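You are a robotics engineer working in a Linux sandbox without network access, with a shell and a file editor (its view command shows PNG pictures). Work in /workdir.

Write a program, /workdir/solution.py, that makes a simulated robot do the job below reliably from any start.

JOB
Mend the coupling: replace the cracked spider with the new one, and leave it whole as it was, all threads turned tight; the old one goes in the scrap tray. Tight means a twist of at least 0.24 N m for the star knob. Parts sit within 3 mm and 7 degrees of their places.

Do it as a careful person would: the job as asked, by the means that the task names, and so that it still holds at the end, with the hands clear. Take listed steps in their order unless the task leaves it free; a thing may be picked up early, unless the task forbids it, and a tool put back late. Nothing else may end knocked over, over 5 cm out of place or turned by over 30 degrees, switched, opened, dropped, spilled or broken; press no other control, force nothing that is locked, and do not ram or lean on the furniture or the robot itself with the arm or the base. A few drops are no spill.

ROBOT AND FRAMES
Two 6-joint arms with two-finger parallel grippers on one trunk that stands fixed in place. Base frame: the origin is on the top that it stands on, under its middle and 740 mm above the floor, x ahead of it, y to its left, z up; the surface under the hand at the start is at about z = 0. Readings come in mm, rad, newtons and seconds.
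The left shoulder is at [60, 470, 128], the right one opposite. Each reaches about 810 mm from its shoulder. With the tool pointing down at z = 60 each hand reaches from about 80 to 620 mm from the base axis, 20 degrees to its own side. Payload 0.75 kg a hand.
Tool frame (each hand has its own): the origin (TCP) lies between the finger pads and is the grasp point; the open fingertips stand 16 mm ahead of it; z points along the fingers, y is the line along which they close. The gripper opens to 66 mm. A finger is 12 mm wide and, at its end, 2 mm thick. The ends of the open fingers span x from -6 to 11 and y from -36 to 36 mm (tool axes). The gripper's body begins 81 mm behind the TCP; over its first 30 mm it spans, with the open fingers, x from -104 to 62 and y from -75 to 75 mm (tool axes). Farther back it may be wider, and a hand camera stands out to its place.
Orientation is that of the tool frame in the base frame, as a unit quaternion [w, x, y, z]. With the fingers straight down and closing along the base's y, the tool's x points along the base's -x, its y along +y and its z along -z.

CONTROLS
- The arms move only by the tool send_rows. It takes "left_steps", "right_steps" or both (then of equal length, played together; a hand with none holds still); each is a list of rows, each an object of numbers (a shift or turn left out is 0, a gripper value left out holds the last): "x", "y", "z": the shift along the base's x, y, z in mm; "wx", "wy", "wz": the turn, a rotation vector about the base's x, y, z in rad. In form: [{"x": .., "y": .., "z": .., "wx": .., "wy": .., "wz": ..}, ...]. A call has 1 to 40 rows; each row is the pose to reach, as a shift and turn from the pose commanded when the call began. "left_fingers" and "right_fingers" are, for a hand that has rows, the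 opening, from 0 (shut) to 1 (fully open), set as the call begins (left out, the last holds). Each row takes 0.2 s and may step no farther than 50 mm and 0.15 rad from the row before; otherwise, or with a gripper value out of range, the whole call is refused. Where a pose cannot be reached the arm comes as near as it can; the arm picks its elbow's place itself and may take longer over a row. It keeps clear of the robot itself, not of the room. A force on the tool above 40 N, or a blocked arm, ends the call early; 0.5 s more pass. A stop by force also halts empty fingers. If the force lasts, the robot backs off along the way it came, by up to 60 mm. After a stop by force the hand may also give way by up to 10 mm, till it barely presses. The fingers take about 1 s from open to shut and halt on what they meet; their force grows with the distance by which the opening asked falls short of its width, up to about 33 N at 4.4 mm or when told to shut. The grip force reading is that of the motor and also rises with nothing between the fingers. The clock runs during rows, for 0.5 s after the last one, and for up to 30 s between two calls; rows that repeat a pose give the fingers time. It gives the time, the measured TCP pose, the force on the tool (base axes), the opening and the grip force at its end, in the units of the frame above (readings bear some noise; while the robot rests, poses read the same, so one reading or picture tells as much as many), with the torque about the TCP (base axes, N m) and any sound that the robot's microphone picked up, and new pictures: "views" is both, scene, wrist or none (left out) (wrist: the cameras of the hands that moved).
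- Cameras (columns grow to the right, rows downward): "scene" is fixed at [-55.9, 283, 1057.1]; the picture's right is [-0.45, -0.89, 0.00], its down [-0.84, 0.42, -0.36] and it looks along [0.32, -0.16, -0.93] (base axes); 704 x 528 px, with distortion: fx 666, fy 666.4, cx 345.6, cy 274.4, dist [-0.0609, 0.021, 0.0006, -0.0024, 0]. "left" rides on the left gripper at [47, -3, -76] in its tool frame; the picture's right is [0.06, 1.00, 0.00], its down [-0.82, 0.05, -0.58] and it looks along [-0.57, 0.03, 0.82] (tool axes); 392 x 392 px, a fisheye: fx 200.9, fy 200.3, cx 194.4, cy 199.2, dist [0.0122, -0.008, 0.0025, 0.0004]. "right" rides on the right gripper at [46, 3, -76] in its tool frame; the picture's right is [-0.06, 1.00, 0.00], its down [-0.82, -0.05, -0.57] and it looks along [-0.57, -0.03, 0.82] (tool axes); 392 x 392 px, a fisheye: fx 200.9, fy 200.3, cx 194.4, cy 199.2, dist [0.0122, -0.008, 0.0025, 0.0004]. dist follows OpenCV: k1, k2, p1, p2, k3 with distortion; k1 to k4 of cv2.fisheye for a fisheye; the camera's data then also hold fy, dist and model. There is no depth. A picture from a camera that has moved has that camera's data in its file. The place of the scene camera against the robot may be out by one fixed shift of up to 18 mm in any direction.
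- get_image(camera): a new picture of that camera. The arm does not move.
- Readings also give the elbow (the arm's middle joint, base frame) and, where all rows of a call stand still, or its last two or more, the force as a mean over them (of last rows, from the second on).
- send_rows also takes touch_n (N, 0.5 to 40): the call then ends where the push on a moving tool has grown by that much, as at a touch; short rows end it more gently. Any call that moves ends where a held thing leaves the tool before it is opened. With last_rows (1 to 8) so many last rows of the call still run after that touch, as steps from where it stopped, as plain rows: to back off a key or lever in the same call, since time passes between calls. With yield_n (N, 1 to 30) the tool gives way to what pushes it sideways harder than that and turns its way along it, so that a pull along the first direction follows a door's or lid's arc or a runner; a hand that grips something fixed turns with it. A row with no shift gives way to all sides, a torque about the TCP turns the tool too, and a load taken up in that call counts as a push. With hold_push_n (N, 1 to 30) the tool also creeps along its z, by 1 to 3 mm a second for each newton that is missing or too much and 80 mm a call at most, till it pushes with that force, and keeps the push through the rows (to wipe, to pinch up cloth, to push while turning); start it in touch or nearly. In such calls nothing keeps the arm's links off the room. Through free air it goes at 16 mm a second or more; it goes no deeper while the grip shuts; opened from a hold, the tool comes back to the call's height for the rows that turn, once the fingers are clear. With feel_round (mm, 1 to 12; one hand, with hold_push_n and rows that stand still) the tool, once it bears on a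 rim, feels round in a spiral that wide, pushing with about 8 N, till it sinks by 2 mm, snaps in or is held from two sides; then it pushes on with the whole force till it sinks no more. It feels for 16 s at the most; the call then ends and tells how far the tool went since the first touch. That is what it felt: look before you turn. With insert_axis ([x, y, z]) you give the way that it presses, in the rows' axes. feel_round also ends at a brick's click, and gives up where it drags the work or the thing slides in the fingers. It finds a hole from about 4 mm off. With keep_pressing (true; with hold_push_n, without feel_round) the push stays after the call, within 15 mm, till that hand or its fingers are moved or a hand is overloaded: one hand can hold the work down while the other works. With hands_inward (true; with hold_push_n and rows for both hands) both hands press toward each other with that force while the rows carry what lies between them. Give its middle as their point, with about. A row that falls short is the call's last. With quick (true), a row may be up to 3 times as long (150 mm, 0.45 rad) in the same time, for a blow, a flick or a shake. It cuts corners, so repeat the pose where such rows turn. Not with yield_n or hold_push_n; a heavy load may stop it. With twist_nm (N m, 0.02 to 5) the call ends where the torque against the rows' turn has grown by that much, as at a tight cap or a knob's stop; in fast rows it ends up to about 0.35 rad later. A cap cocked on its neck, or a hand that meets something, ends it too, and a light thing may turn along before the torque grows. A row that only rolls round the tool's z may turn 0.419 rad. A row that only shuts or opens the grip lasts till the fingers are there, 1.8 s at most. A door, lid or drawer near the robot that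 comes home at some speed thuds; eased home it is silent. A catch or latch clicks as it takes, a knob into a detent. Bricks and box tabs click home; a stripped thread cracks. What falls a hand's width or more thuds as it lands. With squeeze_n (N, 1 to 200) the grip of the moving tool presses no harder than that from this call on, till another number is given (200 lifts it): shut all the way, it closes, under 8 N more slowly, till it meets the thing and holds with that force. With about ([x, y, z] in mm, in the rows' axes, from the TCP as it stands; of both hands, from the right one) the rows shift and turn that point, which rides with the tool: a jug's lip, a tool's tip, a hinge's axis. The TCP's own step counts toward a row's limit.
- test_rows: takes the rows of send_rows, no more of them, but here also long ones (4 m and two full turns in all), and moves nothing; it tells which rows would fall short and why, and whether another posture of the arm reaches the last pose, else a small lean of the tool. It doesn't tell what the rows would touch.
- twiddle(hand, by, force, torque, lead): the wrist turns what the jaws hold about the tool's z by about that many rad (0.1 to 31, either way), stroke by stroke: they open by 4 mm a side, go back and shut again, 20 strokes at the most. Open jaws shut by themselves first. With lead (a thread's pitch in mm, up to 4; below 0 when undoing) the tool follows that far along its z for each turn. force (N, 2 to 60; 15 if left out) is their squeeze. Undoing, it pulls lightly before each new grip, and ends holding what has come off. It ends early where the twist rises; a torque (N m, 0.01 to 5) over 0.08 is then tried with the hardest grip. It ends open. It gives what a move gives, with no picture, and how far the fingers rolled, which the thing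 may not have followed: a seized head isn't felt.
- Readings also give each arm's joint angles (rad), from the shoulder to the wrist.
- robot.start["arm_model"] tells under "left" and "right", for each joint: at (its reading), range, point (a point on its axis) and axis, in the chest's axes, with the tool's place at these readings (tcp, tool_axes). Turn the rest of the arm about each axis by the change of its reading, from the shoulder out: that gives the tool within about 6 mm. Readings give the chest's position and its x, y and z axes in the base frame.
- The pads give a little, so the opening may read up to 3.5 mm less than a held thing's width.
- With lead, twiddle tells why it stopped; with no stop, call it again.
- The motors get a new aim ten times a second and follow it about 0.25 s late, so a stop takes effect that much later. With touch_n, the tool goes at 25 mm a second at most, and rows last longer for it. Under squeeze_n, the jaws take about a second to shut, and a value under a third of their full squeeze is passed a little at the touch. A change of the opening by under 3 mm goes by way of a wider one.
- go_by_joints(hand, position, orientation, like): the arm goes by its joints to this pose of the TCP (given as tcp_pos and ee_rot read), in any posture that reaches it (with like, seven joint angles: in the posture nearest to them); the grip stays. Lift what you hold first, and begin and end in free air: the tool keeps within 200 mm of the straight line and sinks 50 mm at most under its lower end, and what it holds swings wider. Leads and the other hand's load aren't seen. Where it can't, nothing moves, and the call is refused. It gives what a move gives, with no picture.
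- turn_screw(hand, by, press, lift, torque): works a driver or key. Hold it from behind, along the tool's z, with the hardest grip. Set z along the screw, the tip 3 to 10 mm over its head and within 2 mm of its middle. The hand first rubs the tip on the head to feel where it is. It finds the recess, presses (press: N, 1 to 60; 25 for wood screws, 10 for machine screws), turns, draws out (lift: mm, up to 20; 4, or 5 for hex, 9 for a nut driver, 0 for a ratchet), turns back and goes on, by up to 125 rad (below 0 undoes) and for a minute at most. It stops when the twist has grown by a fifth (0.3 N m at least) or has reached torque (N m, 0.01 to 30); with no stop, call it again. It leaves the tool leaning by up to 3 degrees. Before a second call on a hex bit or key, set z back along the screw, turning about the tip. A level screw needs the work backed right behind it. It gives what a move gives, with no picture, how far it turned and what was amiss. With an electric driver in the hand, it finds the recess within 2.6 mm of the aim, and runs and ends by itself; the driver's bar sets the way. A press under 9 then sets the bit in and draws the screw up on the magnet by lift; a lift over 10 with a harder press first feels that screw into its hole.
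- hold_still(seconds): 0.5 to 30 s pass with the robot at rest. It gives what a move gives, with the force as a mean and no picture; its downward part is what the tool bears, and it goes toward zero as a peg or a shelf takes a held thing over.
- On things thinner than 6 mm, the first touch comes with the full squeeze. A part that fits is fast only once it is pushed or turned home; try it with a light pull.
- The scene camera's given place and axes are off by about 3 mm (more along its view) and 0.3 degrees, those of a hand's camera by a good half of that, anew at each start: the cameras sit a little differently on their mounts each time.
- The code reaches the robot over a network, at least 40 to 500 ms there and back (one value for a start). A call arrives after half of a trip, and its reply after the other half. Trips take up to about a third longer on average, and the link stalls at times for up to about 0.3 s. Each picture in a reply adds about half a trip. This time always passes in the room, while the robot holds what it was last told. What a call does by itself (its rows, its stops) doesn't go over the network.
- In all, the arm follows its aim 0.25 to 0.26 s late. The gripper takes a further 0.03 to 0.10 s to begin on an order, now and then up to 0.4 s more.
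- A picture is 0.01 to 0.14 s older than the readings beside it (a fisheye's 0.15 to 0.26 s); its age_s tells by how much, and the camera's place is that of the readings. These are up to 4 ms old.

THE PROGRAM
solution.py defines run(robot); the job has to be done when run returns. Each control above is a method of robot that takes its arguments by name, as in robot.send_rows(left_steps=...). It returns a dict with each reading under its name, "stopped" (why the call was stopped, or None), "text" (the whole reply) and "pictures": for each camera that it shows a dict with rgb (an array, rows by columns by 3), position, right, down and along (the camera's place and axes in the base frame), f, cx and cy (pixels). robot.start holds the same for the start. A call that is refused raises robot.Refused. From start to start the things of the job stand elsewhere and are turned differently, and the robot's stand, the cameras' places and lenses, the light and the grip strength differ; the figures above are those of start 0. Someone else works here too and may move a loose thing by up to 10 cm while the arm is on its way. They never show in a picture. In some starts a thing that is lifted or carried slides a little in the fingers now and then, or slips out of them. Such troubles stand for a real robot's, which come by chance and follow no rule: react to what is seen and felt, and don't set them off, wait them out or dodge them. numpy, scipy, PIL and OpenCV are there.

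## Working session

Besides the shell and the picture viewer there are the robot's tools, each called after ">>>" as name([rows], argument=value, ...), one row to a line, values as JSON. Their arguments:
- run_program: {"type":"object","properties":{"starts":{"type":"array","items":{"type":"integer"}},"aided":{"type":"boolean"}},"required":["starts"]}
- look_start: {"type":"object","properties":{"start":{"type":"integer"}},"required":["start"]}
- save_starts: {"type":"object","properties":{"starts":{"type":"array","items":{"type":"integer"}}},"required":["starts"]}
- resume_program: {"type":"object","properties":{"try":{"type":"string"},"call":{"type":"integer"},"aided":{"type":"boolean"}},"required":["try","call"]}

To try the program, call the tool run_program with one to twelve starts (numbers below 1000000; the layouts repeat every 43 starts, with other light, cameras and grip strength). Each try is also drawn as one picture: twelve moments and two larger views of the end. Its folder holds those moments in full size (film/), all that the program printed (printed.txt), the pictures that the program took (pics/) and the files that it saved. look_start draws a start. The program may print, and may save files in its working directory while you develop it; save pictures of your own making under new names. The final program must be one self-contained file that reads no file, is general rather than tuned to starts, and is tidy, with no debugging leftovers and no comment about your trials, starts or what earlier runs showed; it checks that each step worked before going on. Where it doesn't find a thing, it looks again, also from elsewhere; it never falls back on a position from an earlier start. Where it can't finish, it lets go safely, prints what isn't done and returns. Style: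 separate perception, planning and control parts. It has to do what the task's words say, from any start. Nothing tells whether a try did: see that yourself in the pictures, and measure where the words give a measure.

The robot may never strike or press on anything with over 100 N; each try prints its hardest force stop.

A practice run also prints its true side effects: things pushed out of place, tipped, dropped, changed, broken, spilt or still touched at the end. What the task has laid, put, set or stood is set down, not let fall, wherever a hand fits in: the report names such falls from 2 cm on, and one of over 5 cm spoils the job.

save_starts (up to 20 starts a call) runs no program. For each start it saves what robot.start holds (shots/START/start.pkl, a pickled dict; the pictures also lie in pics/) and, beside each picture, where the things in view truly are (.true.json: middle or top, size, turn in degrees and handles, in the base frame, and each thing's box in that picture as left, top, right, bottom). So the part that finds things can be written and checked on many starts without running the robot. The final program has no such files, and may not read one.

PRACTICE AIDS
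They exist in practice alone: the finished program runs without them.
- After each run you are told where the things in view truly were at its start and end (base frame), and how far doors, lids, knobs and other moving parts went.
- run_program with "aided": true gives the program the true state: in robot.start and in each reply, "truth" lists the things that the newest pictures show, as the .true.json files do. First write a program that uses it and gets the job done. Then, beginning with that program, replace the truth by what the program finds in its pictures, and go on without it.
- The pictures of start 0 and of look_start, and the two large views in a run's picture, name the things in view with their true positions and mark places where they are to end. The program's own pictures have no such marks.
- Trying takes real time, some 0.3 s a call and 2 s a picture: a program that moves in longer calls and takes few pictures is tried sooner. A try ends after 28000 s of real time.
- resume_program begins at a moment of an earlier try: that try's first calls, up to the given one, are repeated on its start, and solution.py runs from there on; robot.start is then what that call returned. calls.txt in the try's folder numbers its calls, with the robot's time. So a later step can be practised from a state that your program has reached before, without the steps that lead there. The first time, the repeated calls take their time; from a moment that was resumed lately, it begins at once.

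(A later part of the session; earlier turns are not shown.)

```bash
cd /workdir && ls && wc -l src/*.py && python3 mkfinal.py /tmp/x.py
```

```text
__pycache__
ba.py
bak
build.py
crop.py
dev.py
dev0.py
devhook.py
e1.py
e2.py
e3.py
e4.py
e5.py
e6.py
e7.py
e8.py
ed.py
ev.sh
exp1.py
exp2.py
exp3.py
exp4.py
exp5.py
exp6.py
exp7.py
exp8.py
exp_common.py
fallen.pkl
ident.pkl
jaws.pkl
kin0.py
looks.pkl
mkfinal.py
mkset.py
mkset2.py
mont.py
old_f_arm.py
pics
poses009.pkl
poses009b.pkl
replay.py
rf1.py
runs
same.py
sheet148.py
shots
slides.py
solution.py
src
start0
summ.py
t1.py
t10.py
t11.py
t12.py
t13.py
t14.py
t15.py
t16.py
t17.py
t18.py
t19.py
t2.py
t20.py
t21.py
t22.py
t23.py
t24.py
t25.py
t26.py
t27.py
t28.py
t29.py
t3.py
t30.py
t31.py
t32.py
t33.py
t34.py
t35.py
t36.py
t37.py
t38.py
t39.py
t4.py
t40.py
t41.py
t42.py
t43.py
t44.py
t45.py
t46.py
t47.py
t48.py
t49.py
t5.py
t50.py
t6.py
t7.py
t8.py
t9.py
tq.sh
tr.sh
trace.txt
u1.py
u2.py
u3.py
u4.py
v
   213 src/a_geometry.py
   119 src/b_parts.py
   225 src/c_edges.py
    63 src/d_hand.py
    93 src/e_find.py
   374 src/f_bench.py
   308 src/g_plan.py
   198 src/h_arm.py
   411 src/i_job.py
   263 src/j_steps.py
  2267 total
undefined []
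unused ['firm']
unread attributes set()
shadows in rounded_box {'x', 'y'}
shadows in part_points {'solid'}
shadows in cast {'solid'}
shadows in outline_of {'solid'}
shadows in footprint {'solid'}
shadows in likely_places {'at'}
shadows in best_frame {'x', 'y'}
shadows in assembly {'solid', 'at'}
shadows in hand_points {'x', 'y'}
shadows in slant_offsets {'solid'}
shadows in plan_drop {'x', 'y'}
shadows in way_through {'tilt'}
shadows in radius {'solid'}
shadows in tipped {'solid', 'tilt'}
shadows in project {'x', 'y'}
shadows in corners {'solid'}
shadows in __init__ {'at'}
shadows in __init__ {'at'}
unused in measure_grip {'firm'}
shadows in without_known {'solid'}
shadows in fits_at_rest {'at'}
shadows in wrist_angles {'x', 'y'}
shadows in __init__ {'solid'}
shadows in read {'x', 'y'}
shadows in resync {'x', 'y'}
2236 lines; over 120: 1 over 130: 0 max 122
```

```bash
cd /workdir && cat src/j_steps.py
```

```text
# ======================================================================================
# Control, part 3: the steps of the repair. Each can be tried again, and then goes on with what is left of it.
# ======================================================================================

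STROKE = 300 * DEG    # five lobes of a knob
SNUG, TIGHT = 0.2, 0.5
OUT_OF_THE_WAY = 85.0   # things lower than this are clear of a hand that works at the coupling


class Repair(Worker):
    def steps(self):
        bench = self.bench
        yield "find the parts", self.survey
        for part in (*bench.knobs, bench.bridge, bench.hub):
            yield f"take off the {part.name}", partial(self.take_off, part)
        yield "put the cracked spider in the scrap tray", partial(self.scrap, bench.old_spider)
        yield "fit the new spider", partial(self.fit, bench.new_spider)
        yield "fit the upper hub", partial(self.fit_over, bench.hub, bench.new_spider)
        yield "fit the bridge", partial(self.fit, bench.bridge)
        for knob in bench.knobs:
            yield f"screw the {knob.name} tight", partial(self.screw_on, knob)
        yield "move the hands clear", self.stand_clear

    def at_axis(self):
        """The arm for all work at the coupling's axis, and the yaw at which its fingers keep away from the posts."""
        fixture = self.bench.fixture.pose
        arm = self.nearest_arm(self.bench.seat(self.bench.bridge)[:3, 3])
        azimuth = arm.kinematics.azimuth(fixture[:3, 3])
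        return arm, azimuth + wrap(yaw_of(fixture) - azimuth, np.pi)

    def look_into_seat(self, spider):
        """Measure a spider in the open coupling, where it may sit askew. Returns whether it is there."""
        (arm, yaw), seat = self.at_axis(), self.bench.seat(spider)
        view = self.look_from(arm, tool_pose(seat[:3, 3] + UP * 90, yaw))
        fit = self.bench.match(view, spider, seat, [1.5, 1.5, 5, 0.15, 0.15, 0.1], 6)
        if fit:
            spider.seen_at(fit.pose)
        return fit is not None

    # ---- taking apart ----

    def reach_for_knob(self, arm, knob, sense):
        """Get round the knob with as much of the wrist's turn ahead, in this sense, as its lobes allow."""
        back = arm.kinematics.azimuth(knob.position) - sense * (ROLL_LIMIT - 32 * DEG) - yaw_of(knob.pose)
        self.reach_for(arm, knob, grip_on(KNOB, back - wrap(back, KNOB.symmetry)))
        self.clasp(arm, knob)

    def turn_knob(self, arm, knob, sense, step=ROW_ROLL, push=0.5, **options):
        """One stroke, to the end of the wrist's turn."""
        before = arm.joints[-1]
        arm.ease(UP * sense * push)
        arm.roll(sense * STROKE / 2 - arm.kinematics.roll(arm.tool), step, **options)
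        travel = sense * PITCH * abs(arm.joints[-1] - before) / (2 * np.pi)
        knob.pose = upright(knob.position + UP * travel, tool_yaw(arm.tool))
        TRACE('stroke', knob.position[2], arm.tool[:3, 3], arm.twist, arm.force, arm.joints[-1])

    def grip_anew(self, arm, knob, sense):
        arm.roll(-sense * STROKE, opening=KNOB.grip_width + 15, wait=2)
        goal = upright(knob.position, tool_yaw(arm.tool)) @ grip_on(KNOB)
        miss = difference(goal, arm.tool)
        TRACE('back', miss[:3])
        if 1.5 < max(norm(miss[:2]), 0.6 * abs(miss[2])) < 10:
            arm.settle(goal, 1.2, 3)
        if norm(difference(goal, arm.tool)[:3]) > 4.5:
            raise Mishap(f"the hand has strayed from the {knob.name}")
        self.clasp(arm, knob)

    def unscrew(self, arm, knob):
        self.reach_for_knob(arm, knob, 1)
        for _ in range(14):
            self.turn_knob(arm, knob, 1)
            if knob.position[2] > KNOB.seat_height + KNOB.thread + 0.5:
                height = arm.tool[2, 3]
                arm.rise(7, 3.5)
                TRACE('pull', arm.tool[2, 3] - height, arm.force)
                if arm.tool[2, 3] > height + 3:
                    return self.lift(arm, knob, 14)
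                arm.ease()
            self.grip_anew(arm, knob, 1)
        raise Failure(f"the {knob.name} does not come off")

    def lift_out(self, part):
        arm, yaw = self.at_axis()
        self.pick_up(arm, part, grip_on(part.kind, yaw - yaw_of(self.bench.fixture.pose)))

    def take_off(self, part):
        """Get the part off the fixture and onto the bench, where it is not in the hands' way."""
        while part.state != LOOSE or part.corners()[:, 2].max() > OUT_OF_THE_WAY:
            if part.state == LOST:
                self.hunt(part)
            elif part.state == HELD:
                self.park(self.holder(part))
            elif part.state == LOOSE:
                self.fetch(self.nearest_arm(part.middle), part, part.standing.grip_yaws)
            elif part.kind is KNOB:
                self.unscrew(self.nearest_arm(part.position + UP * 60), part)
            else:
                self.lift_out(part)

    def scrap(self, part):
        tray = self.bench.tray
        if part.state == LOST:
            self.hunt(part)
        if part.state == SEATED:
            self.look_into_seat(part)
            self.lift_out(part)
        if tray.state == LOST:
            self.hunt(tray)
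        arm = self.holder(part)
        if arm is None or plan_drop(self.bench, part, arm.grip, arm.kinematics) is None:
            arm = self.nearest_arm(tray.position)
            self.fetch(arm, part, part.kind.grip_yaws)
        for rise, limit in ((2 * HOVER, 25), (HOVER, 6)):
            place = plan_drop(self.bench, part, arm.grip, arm.kinematics)
            if place is None:
                raise Failure("the scrap tray is out of reach")
            self.travel(arm, shifted(place @ inverse(arm.grip), UP * rise))
            self.sight(arm, tray, limit)
        self.lower(arm, place)
        if np.any(np.abs(apply(inverse(tray.pose), part.position)[:2]) > (40, 25)):
            raise Mishap(f"the {part.name} does not lie in the tray")

    # ---- putting together ----

    def fit(self, part):
        (arm, yaw), seat = self.at_axis(), self.bench.seat(part)
        self.fetch(arm, part, yaw - yaw_of(seat) + np.arange(0, 2 * np.pi - 0.1, part.standing.symmetry))
        self.put_in(arm, seat, yaw)
        self.let_go(arm, part, SEATED)
        self.check_seat(arm, part, 3.0)

    def fit_over(self, hub, spider):
        """Fit the hub on the spider. A hub that had to be taken back may have put it askew, or drawn it along."""
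        self.take_off(hub)
        if spider.state == SEATED and not self.look_into_seat(spider):
            self.uncover(hub, spider)
        if spider.state != SEATED or norm(spider.position - self.bench.seat(spider)[:3, 3]) > 3.0:
            self.fit(spider)
        self.fit(hub)
        if not self.bench.shows(self.look(self.at_axis()[0]), spider):
            raise Mishap(f"the {spider.name} does not show under the {hub.name}")

    def uncover(self, hub, spider):
        """Move the hub to another place, since the missing spider may lie between its jaws."""
        arm = self.nearest_arm(hub.middle)
        self.fetch(arm, hub, hub.standing.grip_yaws)
        spider.lay(spider.standing, levelled(hub.pose, 0))
        self.park(arm)
        spider.state = LOST

    def check_seat(self, arm, part, tolerance):
        """See that the part has stayed in its seat."""
        seat = self.bench.seat(part)
        for _ in range(3):
            part.pose = upright(seat[:3, 3], yaw_of(part.pose if part.kind is KNOB else seat))
            if self.bench.track(self.look(arm), part):
                TRACE('seated', part.name, part.position - seat[:3, 3])
                if norm(part.position - seat[:3, 3]) < tolerance:
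                    return
            arm.roll(-np.sign(arm.kinematics.roll(arm.tool)) * 25 * DEG)
        part.state = LOST
        raise Mishap(f"the {part.name} does not sit rightly")

    def screw_on(self, knob):
        seat = self.bench.seat(knob)
        arm = self.nearest_arm(seat[:3, 3] + UP * 60)
        if knob.state == LOST:
            self.hunt(knob)
        if knob.state != SEATED:
            self.start_on_stud(arm, knob)
        for _ in range(6):
            self.reach_for_knob(arm, knob, -1)
            if self.tighten(arm, knob):
                break
            self.run_down(arm, knob)
        else:
            raise Mishap(f"the {knob.name} does not get tight")
        self.leave_knob(arm)
        if knob.position[2] > seat[2, 3] + 4:
            self.unscrew(arm, knob)
            raise Mishap(f"the {knob.name} bound before it was down")
        self.check_seat(arm, knob, 5.0)

    def start_on_stud(self, arm, knob):
        """Set the knob on its stud, give it a first turn under a light push, and leave it."""
        start = self.bench.seat(knob)[:3, 3] + UP * KNOB.thread
        self.fetch(arm, knob, KNOB.grip_yaws)
        yaw = arm.kinematics.azimuth(start) + STROKE / 2
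        self.put_in(arm, upright(start - UP * KNOB.thread, yaw - tool_yaw(inverse(arm.grip))), yaw)
        knob.pose = upright(start)
        self.turn_knob(arm, knob, -1, push=2.5, twist_nm=SNUG, may_stop=True)
        if (arm.tool @ arm.grip)[2, 3] > start[2] + 3:
            raise Mishap(f"the {knob.name} has not stayed on its stud")
        knob.state, arm.part = SEATED, None
        self.leave_knob(arm)

    def run_down(self, arm, knob):
        """Turn the knob on till its twist rises, or the hand must be placed anew, and leave it."""
        for _ in range(12):
            self.turn_knob(arm, knob, -1, 0.25, twist_nm=SNUG, may_stop=True)
            if arm.unsure:
                break
            self.grip_anew(arm, knob, -1)
        self.leave_knob(arm)

    def tighten(self, arm, knob):
        """Turn on in small steps till the twist is reached. False if the knob still runs freely."""
        arm.ease()
        twists = [0.0]
        while np.mean(twists[-2:]) < TIGHT and len(twists) < (40 if twists[-1] > SNUG else 12):
            arm.roll(-0.035)
            twists.append(arm.twist)
        TRACE('tight', np.array(twists), arm.width, knob.position[2], arm.tool[2, 3], arm.force)
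        arm.roll(0.05)
        knob.pose = upright(knob.position, tool_yaw(arm.tool))
        return np.mean(twists[-2:]) >= TIGHT

    def leave_knob(self, arm):
        arm.play([arm.command] * 3, KNOB.grip_width + 15)
        arm.rise(HOVER)

    def stand_clear(self):
        for arm in sorted(self.arms, key=lambda arm: arm.resting):
            if not arm.resting:
                self.rest(arm)

    def give_up(self):
        """Set down whatever is held, and draw the hands away."""
        for arm in self.arms:
                attempt(self, lambda: arm.part and self.park(arm), 3)
            self.draw_back()
            attempt(self, self.stand_clear, 2)


def attempt(repair, step, tries=8):
    for left in reversed(range(tries)):
        try:
            return step()
        except Mishap as mishap:
            TRACE('MISHAP', mishap)
            if not left:
                raise
            with contextlib.suppress(Mishap):
                repair.draw_back()


def run(robot):
    repair = Repair(robot)
    steps = list(repair.steps())
    for done, (name, step) in enumerate(steps):
        TRACE('STEP', name, repair.arms[0].reply['clock'], repair.arms[1].reply['clock'])
        try:
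            attempt(repair, step)
        except Exception as failure:
            TRACE('FAILED', failure, '' if isinstance(failure, Failure) else traceback.format_exc())
            repair.give_up()
            print(f"Stopped, as {failure}. Not done: {'; '.join(name for name, _ in steps[done:])}.")
            return
    print("The coupling is mended.")
```

```bash
cd /workdir && cat src/i_job.py
```

```text
# ======================================================================================
# Control, part 2: looking, picking up, setting down and fitting.
# ======================================================================================

REST = (230.0, 440.0, 290.0)
ROCKING = (0, 1, 2, -1, -2, -3, -4, 3, 4, 0)   # turns, in units of its play, that coax a part in where it catches
LOOKOUTS = [((200, 300, 280), 0), ((170, 170, 260), -40), ((230, 170, 250), -95), ((170, 190, 260), 80)]
MORE_LOOKOUTS = [((300, 220, 250), -60), ((290, 200, 250), -150), ((280, 300, 270), 50), ((220, 250, 250), -170)]


def mirrored(arm, position, yaw=0.0):
    """A pose given for the left arm, on this arm's side."""
    sign = np.sign(arm.kinematics.shoulder[1])
    return tool_pose(np.multiply(position, (1, sign, 1)), sign * yaw * DEG)


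def hand_view(arm, shot):
    view = View(shot.picture)
    tool = nudged(shot.reading, arm.calibration.predict(shot.joints)[0])
    view.pose = tool @ arm.mount
    hide_hand(view, tool, shot.width)
    return view


class Worker:
    def __init__(self, robot):
        self.robot, self.bench = robot, Bench()
        self.arms = [Arm(robot, side) for side in ("left", "right")]

    def other(self, arm):
        return self.arms[arm is self.arms[0]]

    def holder(self, part):
        return next((arm for arm in self.arms if arm.part is part), None)

    # ---- looking ----

    def tour(self, arm, lookouts):
        """Take a shot from each of these high places, and from them find the camera's true place on the hand."""
        shots = []
        arm.resync()
        for position, yaw in lookouts:
            arm.follow([mirrored(arm, position, yaw)])
            shots.append(arm.shot())
        arm.follow([mirrored(arm, REST)])
        arm.resting = True
        arm.mount = true_mount([(View(shot.picture), shot.width) for shot in shots], arm.stated_mount)
        TRACE('mount', (arm.mount - arm.stated_mount)[:3, 3])
        return [(arm, shot) for shot in shots]

    def survey(self):
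        """Look over the bench with all cameras, and find the fixture, the new spider and the tray."""
        bench, shots = self.bench, []
        for arm in self.arms:
            arm.follow([mirrored(arm, REST)], FULL_OPENING)
        for lookouts in (LOOKOUTS, MORE_LOOKOUTS):
            shots += self.tour(self.arms[0], lookouts) + self.tour(self.arms[1], lookouts)
            fixture = sight_fixture([hand_view(arm, shot) for arm, shot in shots])
            if fixture is not None:
                break
        else:
            raise Failure("the coupling was not found")
        bench.set_frame(fixture)
        for arm, shot in shots:
            self.learn(arm, shot)
        bench.set_frame(best_frame(fixture, [arm.calibration for arm in self.arms]))
        TRACE('F', bench.fixture.pose[:3, 3], yaw_of(bench.fixture.pose) / DEG)
        views = [hand_view(arm, shot) for arm, shot in shots] + self.overview()
        for view in views:
            bench.ground.carve(view)
        for part in (bench.new_spider, bench.tray):
            self.locate(part, views)
        for body in bench.bodies():
            bench.ground.plain |= ndimage.binary_dilation(shadow(body.corners()), iterations=3)
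        bench.whole = False

    def locate(self, part, views):
        """Find a part for the first time, in these views or in further ones."""
        further = ([view] for view in self.sweep(self.bench.fixture.pose[:3, 3]))
        if not any(self.bench.search(some, part) for some in itertools.chain([views], further)):
            raise Failure(f"the {part.name} was not found")

    def overview(self):
        """The scene camera's view, if the fixture shows well enough in it to put its pose right."""
        view = View(self.robot.get_image(camera="scene")["pictures"]["scene"])
        covariance = np.diag(np.square([8, 8, 8, 0.003, 0.003, 0.015]))
        found = self.bench.register(view, self.bench.fixture.pose[:3, 3], covariance)
        if found:
            view.pose = found[0] @ view.pose
        return [view] if found else []

    def learn(self, arm, shot):
        """Calibrate the arm on what this shot shows of the fixture."""
        error, covariance = arm.calibration.predict(shot.joints)
        tool = nudged(shot.reading, error)
        if arm.part:
            arm.part.pose = tool @ arm.grip
        found = self.bench.register(hand_view(arm, shot), tool[:3, 3], covariance)
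        if found:
            arm.calibration.add(shot.joints, difference(found[0] @ tool, shot.reading), found[1].information)

    def look(self, arm, fresh_grip=False):
        """Take a picture, and learn from it where the hand is and how it holds its part."""
        shot = arm.shot()
        self.feel_grip(arm)
        self.learn(arm, shot)
        view = hand_view(arm, shot)
        self.bench.ground.carve(view)
        if arm.part:
            arm.grip = self.bench.measure_grip(view, arm.part, arm.tool, arm.grip, fresh_grip)
        return view

    def feel_grip(self, arm):
        part = arm.part
        if part and abs(arm.width - part.kind.grip_width) > 7:
            part.pose, part.state, arm.part = arm.tool @ arm.grip, LOST, None
            raise Mishap(f"the {part.name} is no longer in the fingers")

    def look_from(self, arm, goal):
        self.travel(arm, goal, None if arm.part else FULL_OPENING)
        return self.look(arm)

    def sweep(self, position):
        """Views of the bench, from over this position at first and then from farther and farther off."""
        for arm in (arm for arm in self.arms if not arm.resting):
            if arm.tool[2, 3] < 110:
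                arm.rise(110 - arm.tool[2, 3])
            yield self.look(arm)
        arm = self.nearest_arm(position)
        for tool in plan_looks(self.bench, arm.kinematics, position, ((20, 230), (100, 200))):
            yield self.look_from(arm, tool)
        for lookouts, arm in itertools.product((LOOKOUTS, MORE_LOOKOUTS), (arm, self.other(arm))):
            yield from (self.look_from(arm, mirrored(arm, *lookout)) for lookout in lookouts)
            self.rest(arm)
            yield from self.overview()

    def inspect(self, part, views=()):
        """Look closely at the place where a part is thought to be, and learn how it lies there, if it does."""
        arm = self.nearest_arm(part.middle)
        looks = plan_looks(self.bench, arm.kinematics, part.middle, slant_offsets(part), self.bench.bodies([part]))
        try:
            close = [self.look_from(arm, tool) for tool in looks]
            views = close if len(close) > 1 else [*close, *views]
            if views and not self.bench.identify(views, part):
                part.state = LOST
        except Mishap:
            part.state = LOST
            raise
        return part.state == LOOSE

    def find(self, part):
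        """Find a part that is not where it was, from as many sides as it takes."""
        TRACE('HUNT', part.name)
        last, views, tried = part.middle, [], []
        at_seat = part.kind is not TRAY and norm(last[:2] - self.bench.seat(part)[:2, 3]) < 30

        def visits(place):
            return sum(norm(place - before) < 35 for before in tried)

        for view in self.sweep(last):
            views.append(view)
            if at_seat and self.bench.search_seat(view, part):
                return
            places = self.bench.strays(views, part, last)
            place = min(places, key=lambda at: (visits(at), norm(at[:2] - last[:2])), default=None)
            if place is not None and visits(place) < 2:
                tried.append(place)
                part.lay(part.standing, upright(place - part.standing.solids[0].centre))
                if self.inspect(part, views[-3:]):
                    return
        raise Failure(f"the {part.name} was not found")

    def hunt(self, part):
        """Find a lost part and, if it has fallen, look after the things that it may have struck."""
        last = part.middle
        self.find(part)
        if last[2] > 45 and part.state == LOOSE:
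            for thing in self.bench.neighbours(part, [last, part.middle], 50):
                if not self.inspect(thing):
                    self.find(thing)

    def sight(self, arm, part, limit=np.inf):
        """Measure a part from where the hand is now. It should lie within `limit` of where it was thought to be."""
        before, fit = part.pose, self.bench.track(self.look(arm), part)
        move = difference(part.pose, before)
        if fit is None and part.state == LOOSE or norm(move[:3]) + part.kind.radius * abs(move[5]) > limit:
            # The turn of the hub's jaws does not show from above, so a hub that has moved needs a closer look.
            if part.state == LOOSE and (fit is None or fit.support < 0.8 or part.standing is HUB):
                part.state = LOST
            raise Mishap(f"the {part.name} is not where it was")

    # ---- moving ----

    def travel(self, arm, goal, opening=None):
        if not self.other(arm).resting:
            self.rest(self.other(arm))
        self.route(arm, goal, opening)

    def route(self, arm, goal, opening=None):
        arm.follow(plan_route(arm.kinematics, Obstacles(self.bench), arm.tool, goal, arm.hull(opening or 0)), opening)
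        if arm.unsure:
            arm.resync()

    def rest(self, arm):
        self.route(arm, mirrored(arm, REST))
        arm.resting = True

    def draw_back(self):
        """After a mishap: take stock of the grip, and raise the working hand out of whatever it is in."""
        for arm in (arm for arm in self.arms if not arm.resting):
            arm.play([arm.command] * 4)
            arm.unsure = True
            with contextlib.suppress(Mishap):
                self.feel_grip(arm)
            if arm.part is None:
                arm.set_fingers(np.clip(arm.width + 16, 46, FULL_OPENING))
            height = Obstacles(self.bench).rise_needed(arm.tool, arm.hull(), 10.0)
            if height > 0:
                arm.rise(min(height + 5, HOVER))

    def nearest_arm(self, position):
        return max(self.arms, key=lambda arm: arm.kinematics.spare_reach(tool_pose(position, 0)))

    # ---- handling ----

    def reach_for(self, arm, part, hold):
        """Bring the open fingers round a part, to the pose `hold` in its frame, following it by eye."""
        kind = part.kind

        def grip(rise=0.0):
            return shifted(squared(part) @ hold, UP * rise)

        self.travel(arm, grip(HOVER), open_for(kind))
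        self.sight(arm, part, 15)
        clear = kind.depth - kind.grip_height + 22
        arm.settle(grip(clear), 0.9)
        self.sight(arm, part, 8)
        free, arm.aim = np.maximum(arm.burden(), 0), grip(clear)
        if arm.sink(grip()[2, 3], free, 6.0, 7.0):
            raise Mishap(f"the fingers came down on something at the {part.name}")
        for _ in range(3):
            self.sight(arm, part, 8)
            miss = difference(grip(), arm.tool)
            TRACE('at grip', miss[:3], miss[3:] / DEG)
            if norm(miss[:2]) < 1.0 and abs(miss[2]) < 2.0:
                break
            arm.settle(grip(), 0.7)

    def clasp(self, arm, part):
        grip = inverse(arm.tool) @ part.pose
        arm.play([arm.command] * 5, 0)
        TRACE('clasp', part.name, arm.width, arm.force)
        if abs(arm.width - part.kind.grip_width) > 4:
            part.state = LOST
            raise Mishap(f"the fingers did not close rightly on the {part.name}")
        grip[1, 3] -= apply(grip, part.solids[0].centre)[1]
        arm.grip = grip

    def lift(self, arm, part, height):
        arm.part, part.state = part, HELD
        arm.rise(height, 3.0)
        TRACE('lifted', part.name, difference(arm.tool, arm.aim)[:3], arm.force)
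        self.look(arm, fresh_grip=True)

    def pick_up(self, arm, part, hold):
        height = part.kind.entry + 10 if part.state == SEATED else 20
        self.reach_for(arm, part, hold)
        self.clasp(arm, part)
        self.lift(arm, part, height)

    def let_go(self, arm, part, state):
        """Open the fingers, draw them off the part, and look at it."""
        arm.ease()
        part.pose, part.state, arm.part = arm.tool @ arm.grip, state, None
        arm.play([arm.command] * 3, min(part.kind.grip_width + 15, FULL_OPENING))
        arm.rise(HOVER)

    def lower(self, arm, place):
        """Stand the held part at the place below it, and see that it stands there."""
        part = arm.part
        arm.settle(shifted(place @ inverse(arm.grip), UP * 7), 2.5, 2)
        if not arm.sink(arm.aim[2, 3] - 18, arm.burden(), 3.0) or (arm.tool @ arm.grip)[2, 3] > place[2, 3] + 9:
            raise Mishap(f"the {part.name} did not come to rest where it should")
        self.let_go(arm, part, LOST if part.kind.fallen else LOOSE)
        if part.state == LOOSE:
            part.pose = levelled(part.pose, place[2, 3])
            self.sight(arm, part)

    def park(self, arm, taker=None, square=()):
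        """Set the held part down on the bench, as upright as the grip allows, where it can be picked up again:
        by the hand `taker` in one of the `square` grips, if those are given."""
        part = arm.part
        taker = arm if taker is None or part.kind.fallen else taker
        for kind, rest in rests_for(part, inverse(arm.grip), part.kind):
            wanted = raising_grips(part, kind) if kind.fallen else square
            place = plan_spot(self.bench, part, arm.grip, kind, rest,
                              arm.kinematics, taker.kinematics, self.other(arm).kinematics, wanted)
            if place is not None:
                break
        else:
            raise Failure(f"there is no free place for the {part.name}")
        self.travel(arm, shifted(place @ inverse(arm.grip), UP * HOVER))
        odd = self.bench.unexpected(self.look(arm), kind, place)
        if len(odd):
            self.bench.ground.block(odd)
            raise Mishap(f"the place for the {part.name} is not free")
        self.lower(arm, place)

    def choose_grip(self, arm, part, square, rounds):
        """The hand and the grip with which to pick up a loose part, or None. A grip that only serves to move it
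        is liked less with each round than one that raises it or, for this arm, than one of the `square` grips."""
        if part.kind.fallen:
            ways = [(hand, raising_grips(part, part.kind), 0.0) for hand in self.arms]
        else:
            ways = [(arm, square, 0.0)]
        ways += [(hand, all_grips(part.kind), rounds * (4.5 if part.kind.fallen else 2.5)) for hand in self.arms]
        plans = []
        for hand, holds, extra in ways:
            cost, hold = plan_grip(self.bench, hand.kinematics, part, holds)
            plans.append((cost + extra, hand, hold))
        TRACE('fetch', part.name, [round(float(m[0]), 2) for m in plans])
        cost, *choice = min(plans, key=itemgetter(0))
        return choice if np.isfinite(cost) else None

    def fetch(self, arm, part, yaws, make_room=True):
        """Get a loose part into this hand, squarely and at one of these yaws. If it has fallen over, or lies too far
        off or too near to something for that, either hand first moves it, or its neighbour, to lie better."""
        square = [grip_on(part.standing, yaw) for yaw in yaws]
        for rounds in range(1, 11):
            if part.state == LOST:
                self.hunt(part)
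            if part.state != HELD:
                choice = self.choose_grip(arm, part, square, rounds)
                if choice is None:
                    self.make_room(part, self.bench.neighbours(part, [part.middle], 25) if make_room else [])
                    continue
                hand, hold = choice
                TRACE('hold', hand.side, tool_yaw(squared(part) @ hold) / DEG, 180 - tilt_of(squared(part) @ hold) / DEG, hold[:3, 3])
                part.reached_at.append(squared(part) @ hold)
                self.pick_up(hand, part, hold)
            upright_in_hand = arm.part is part and not part.kind.fallen
            if upright_in_hand and any(alike(inverse(arm.grip), hold, 20, 10 * DEG) for hold in square):
                return
            self.park(self.holder(part), arm, square)
        raise Failure(f"the {part.name} could not be brought within reach")

    def make_room(self, part, neighbours):
        """Move the nearest of a part's neighbours away from it."""
        if not neighbours:
            raise Failure(f"neither hand can get at the {part.name}")
        thing, arm = neighbours[0], self.nearest_arm(neighbours[0].middle)
        self.fetch(arm, thing, thing.standing.grip_yaws, make_room=False)
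        self.park(arm)

    def put_in(self, arm, seat, yaw):
        """Offer the held part to its seat. If it will not go in, set it down, to be looked at and gripped anew."""
        part = arm.part
        for width in part.kind.feels:
            free = self.line_up(arm, seat, yaw)
            if self.work_in(arm, free, seat[2, 3] + part.kind.thread, width):
                return
            self.draw_back()
            arm.rise(15, 3.0)
            self.look(arm)
        self.park(arm)
        part.state = LOST
        raise Mishap(f"the {part.name} did not go home")

    def line_up(self, arm, seat, yaw):
        """Bring the held part just over its seat, the tool turned near to `yaw`. Returns the arm's burden there."""
        kind = arm.part.kind

        def goal(rise):
            extra = wrap(tool_yaw(seat @ inverse(arm.grip)) - yaw)
            return shifted(seat @ spun(wrap(extra, kind.symmetry) - extra) @ inverse(arm.grip), UP * rise)

        self.travel(arm, goal(kind.entry + 28))
        self.look(arm)
        for _ in range(4):
            arm.settle(goal(kind.entry + 4), 0.45, 6)
            self.look(arm)
            free, arm.aim = arm.burden(), goal(kind.entry + 4)
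            arm.glide(-UP * 3, 1.6)
            miss = difference(arm.aim, arm.tool)
            TRACE('over seat', miss[:3], miss[3:] / DEG)
            if norm(miss[:2]) < 0.9 and norm(miss[3:]) < 0.9 * DEG:
                break
        if norm(miss[:2]) > 3.0 or norm(miss[3:]) > 3.5 * DEG:
            raise Mishap(f"the {arm.part.name} could not be lined up with its seat")
        return free

    def work_in(self, arm, free, home, width):
        """Lower the held part till its foot is at the height `home`. Where it catches, rock it, and then
        feel round this widely. Returns whether it went in."""
        def gap():
            TRACE('offered', arm.part.name, (arm.tool @ arm.grip)[2, 3] - home, rocked / DEG, arm.twist - twist)
            return (arm.tool @ arm.grip)[2, 3] - home

        twist, rocked, play = arm.twist, 0.0, arm.part.kind.play
        lowest = arm.aim[2, 3] - arm.part.kind.entry - 11
        for angle in np.multiply(ROCKING, play) if play else [0.0]:
            if angle != rocked and np.sign(rocked - angle) * (arm.twist - twist) < 0.4:
                arm.roll(angle - rocked, 0.03)
                rocked = angle
            arm.sink(lowest, free)
            if gap() < 2.5:
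                return True
        arm.feel_round(width)
        return gap() < 4.0
```

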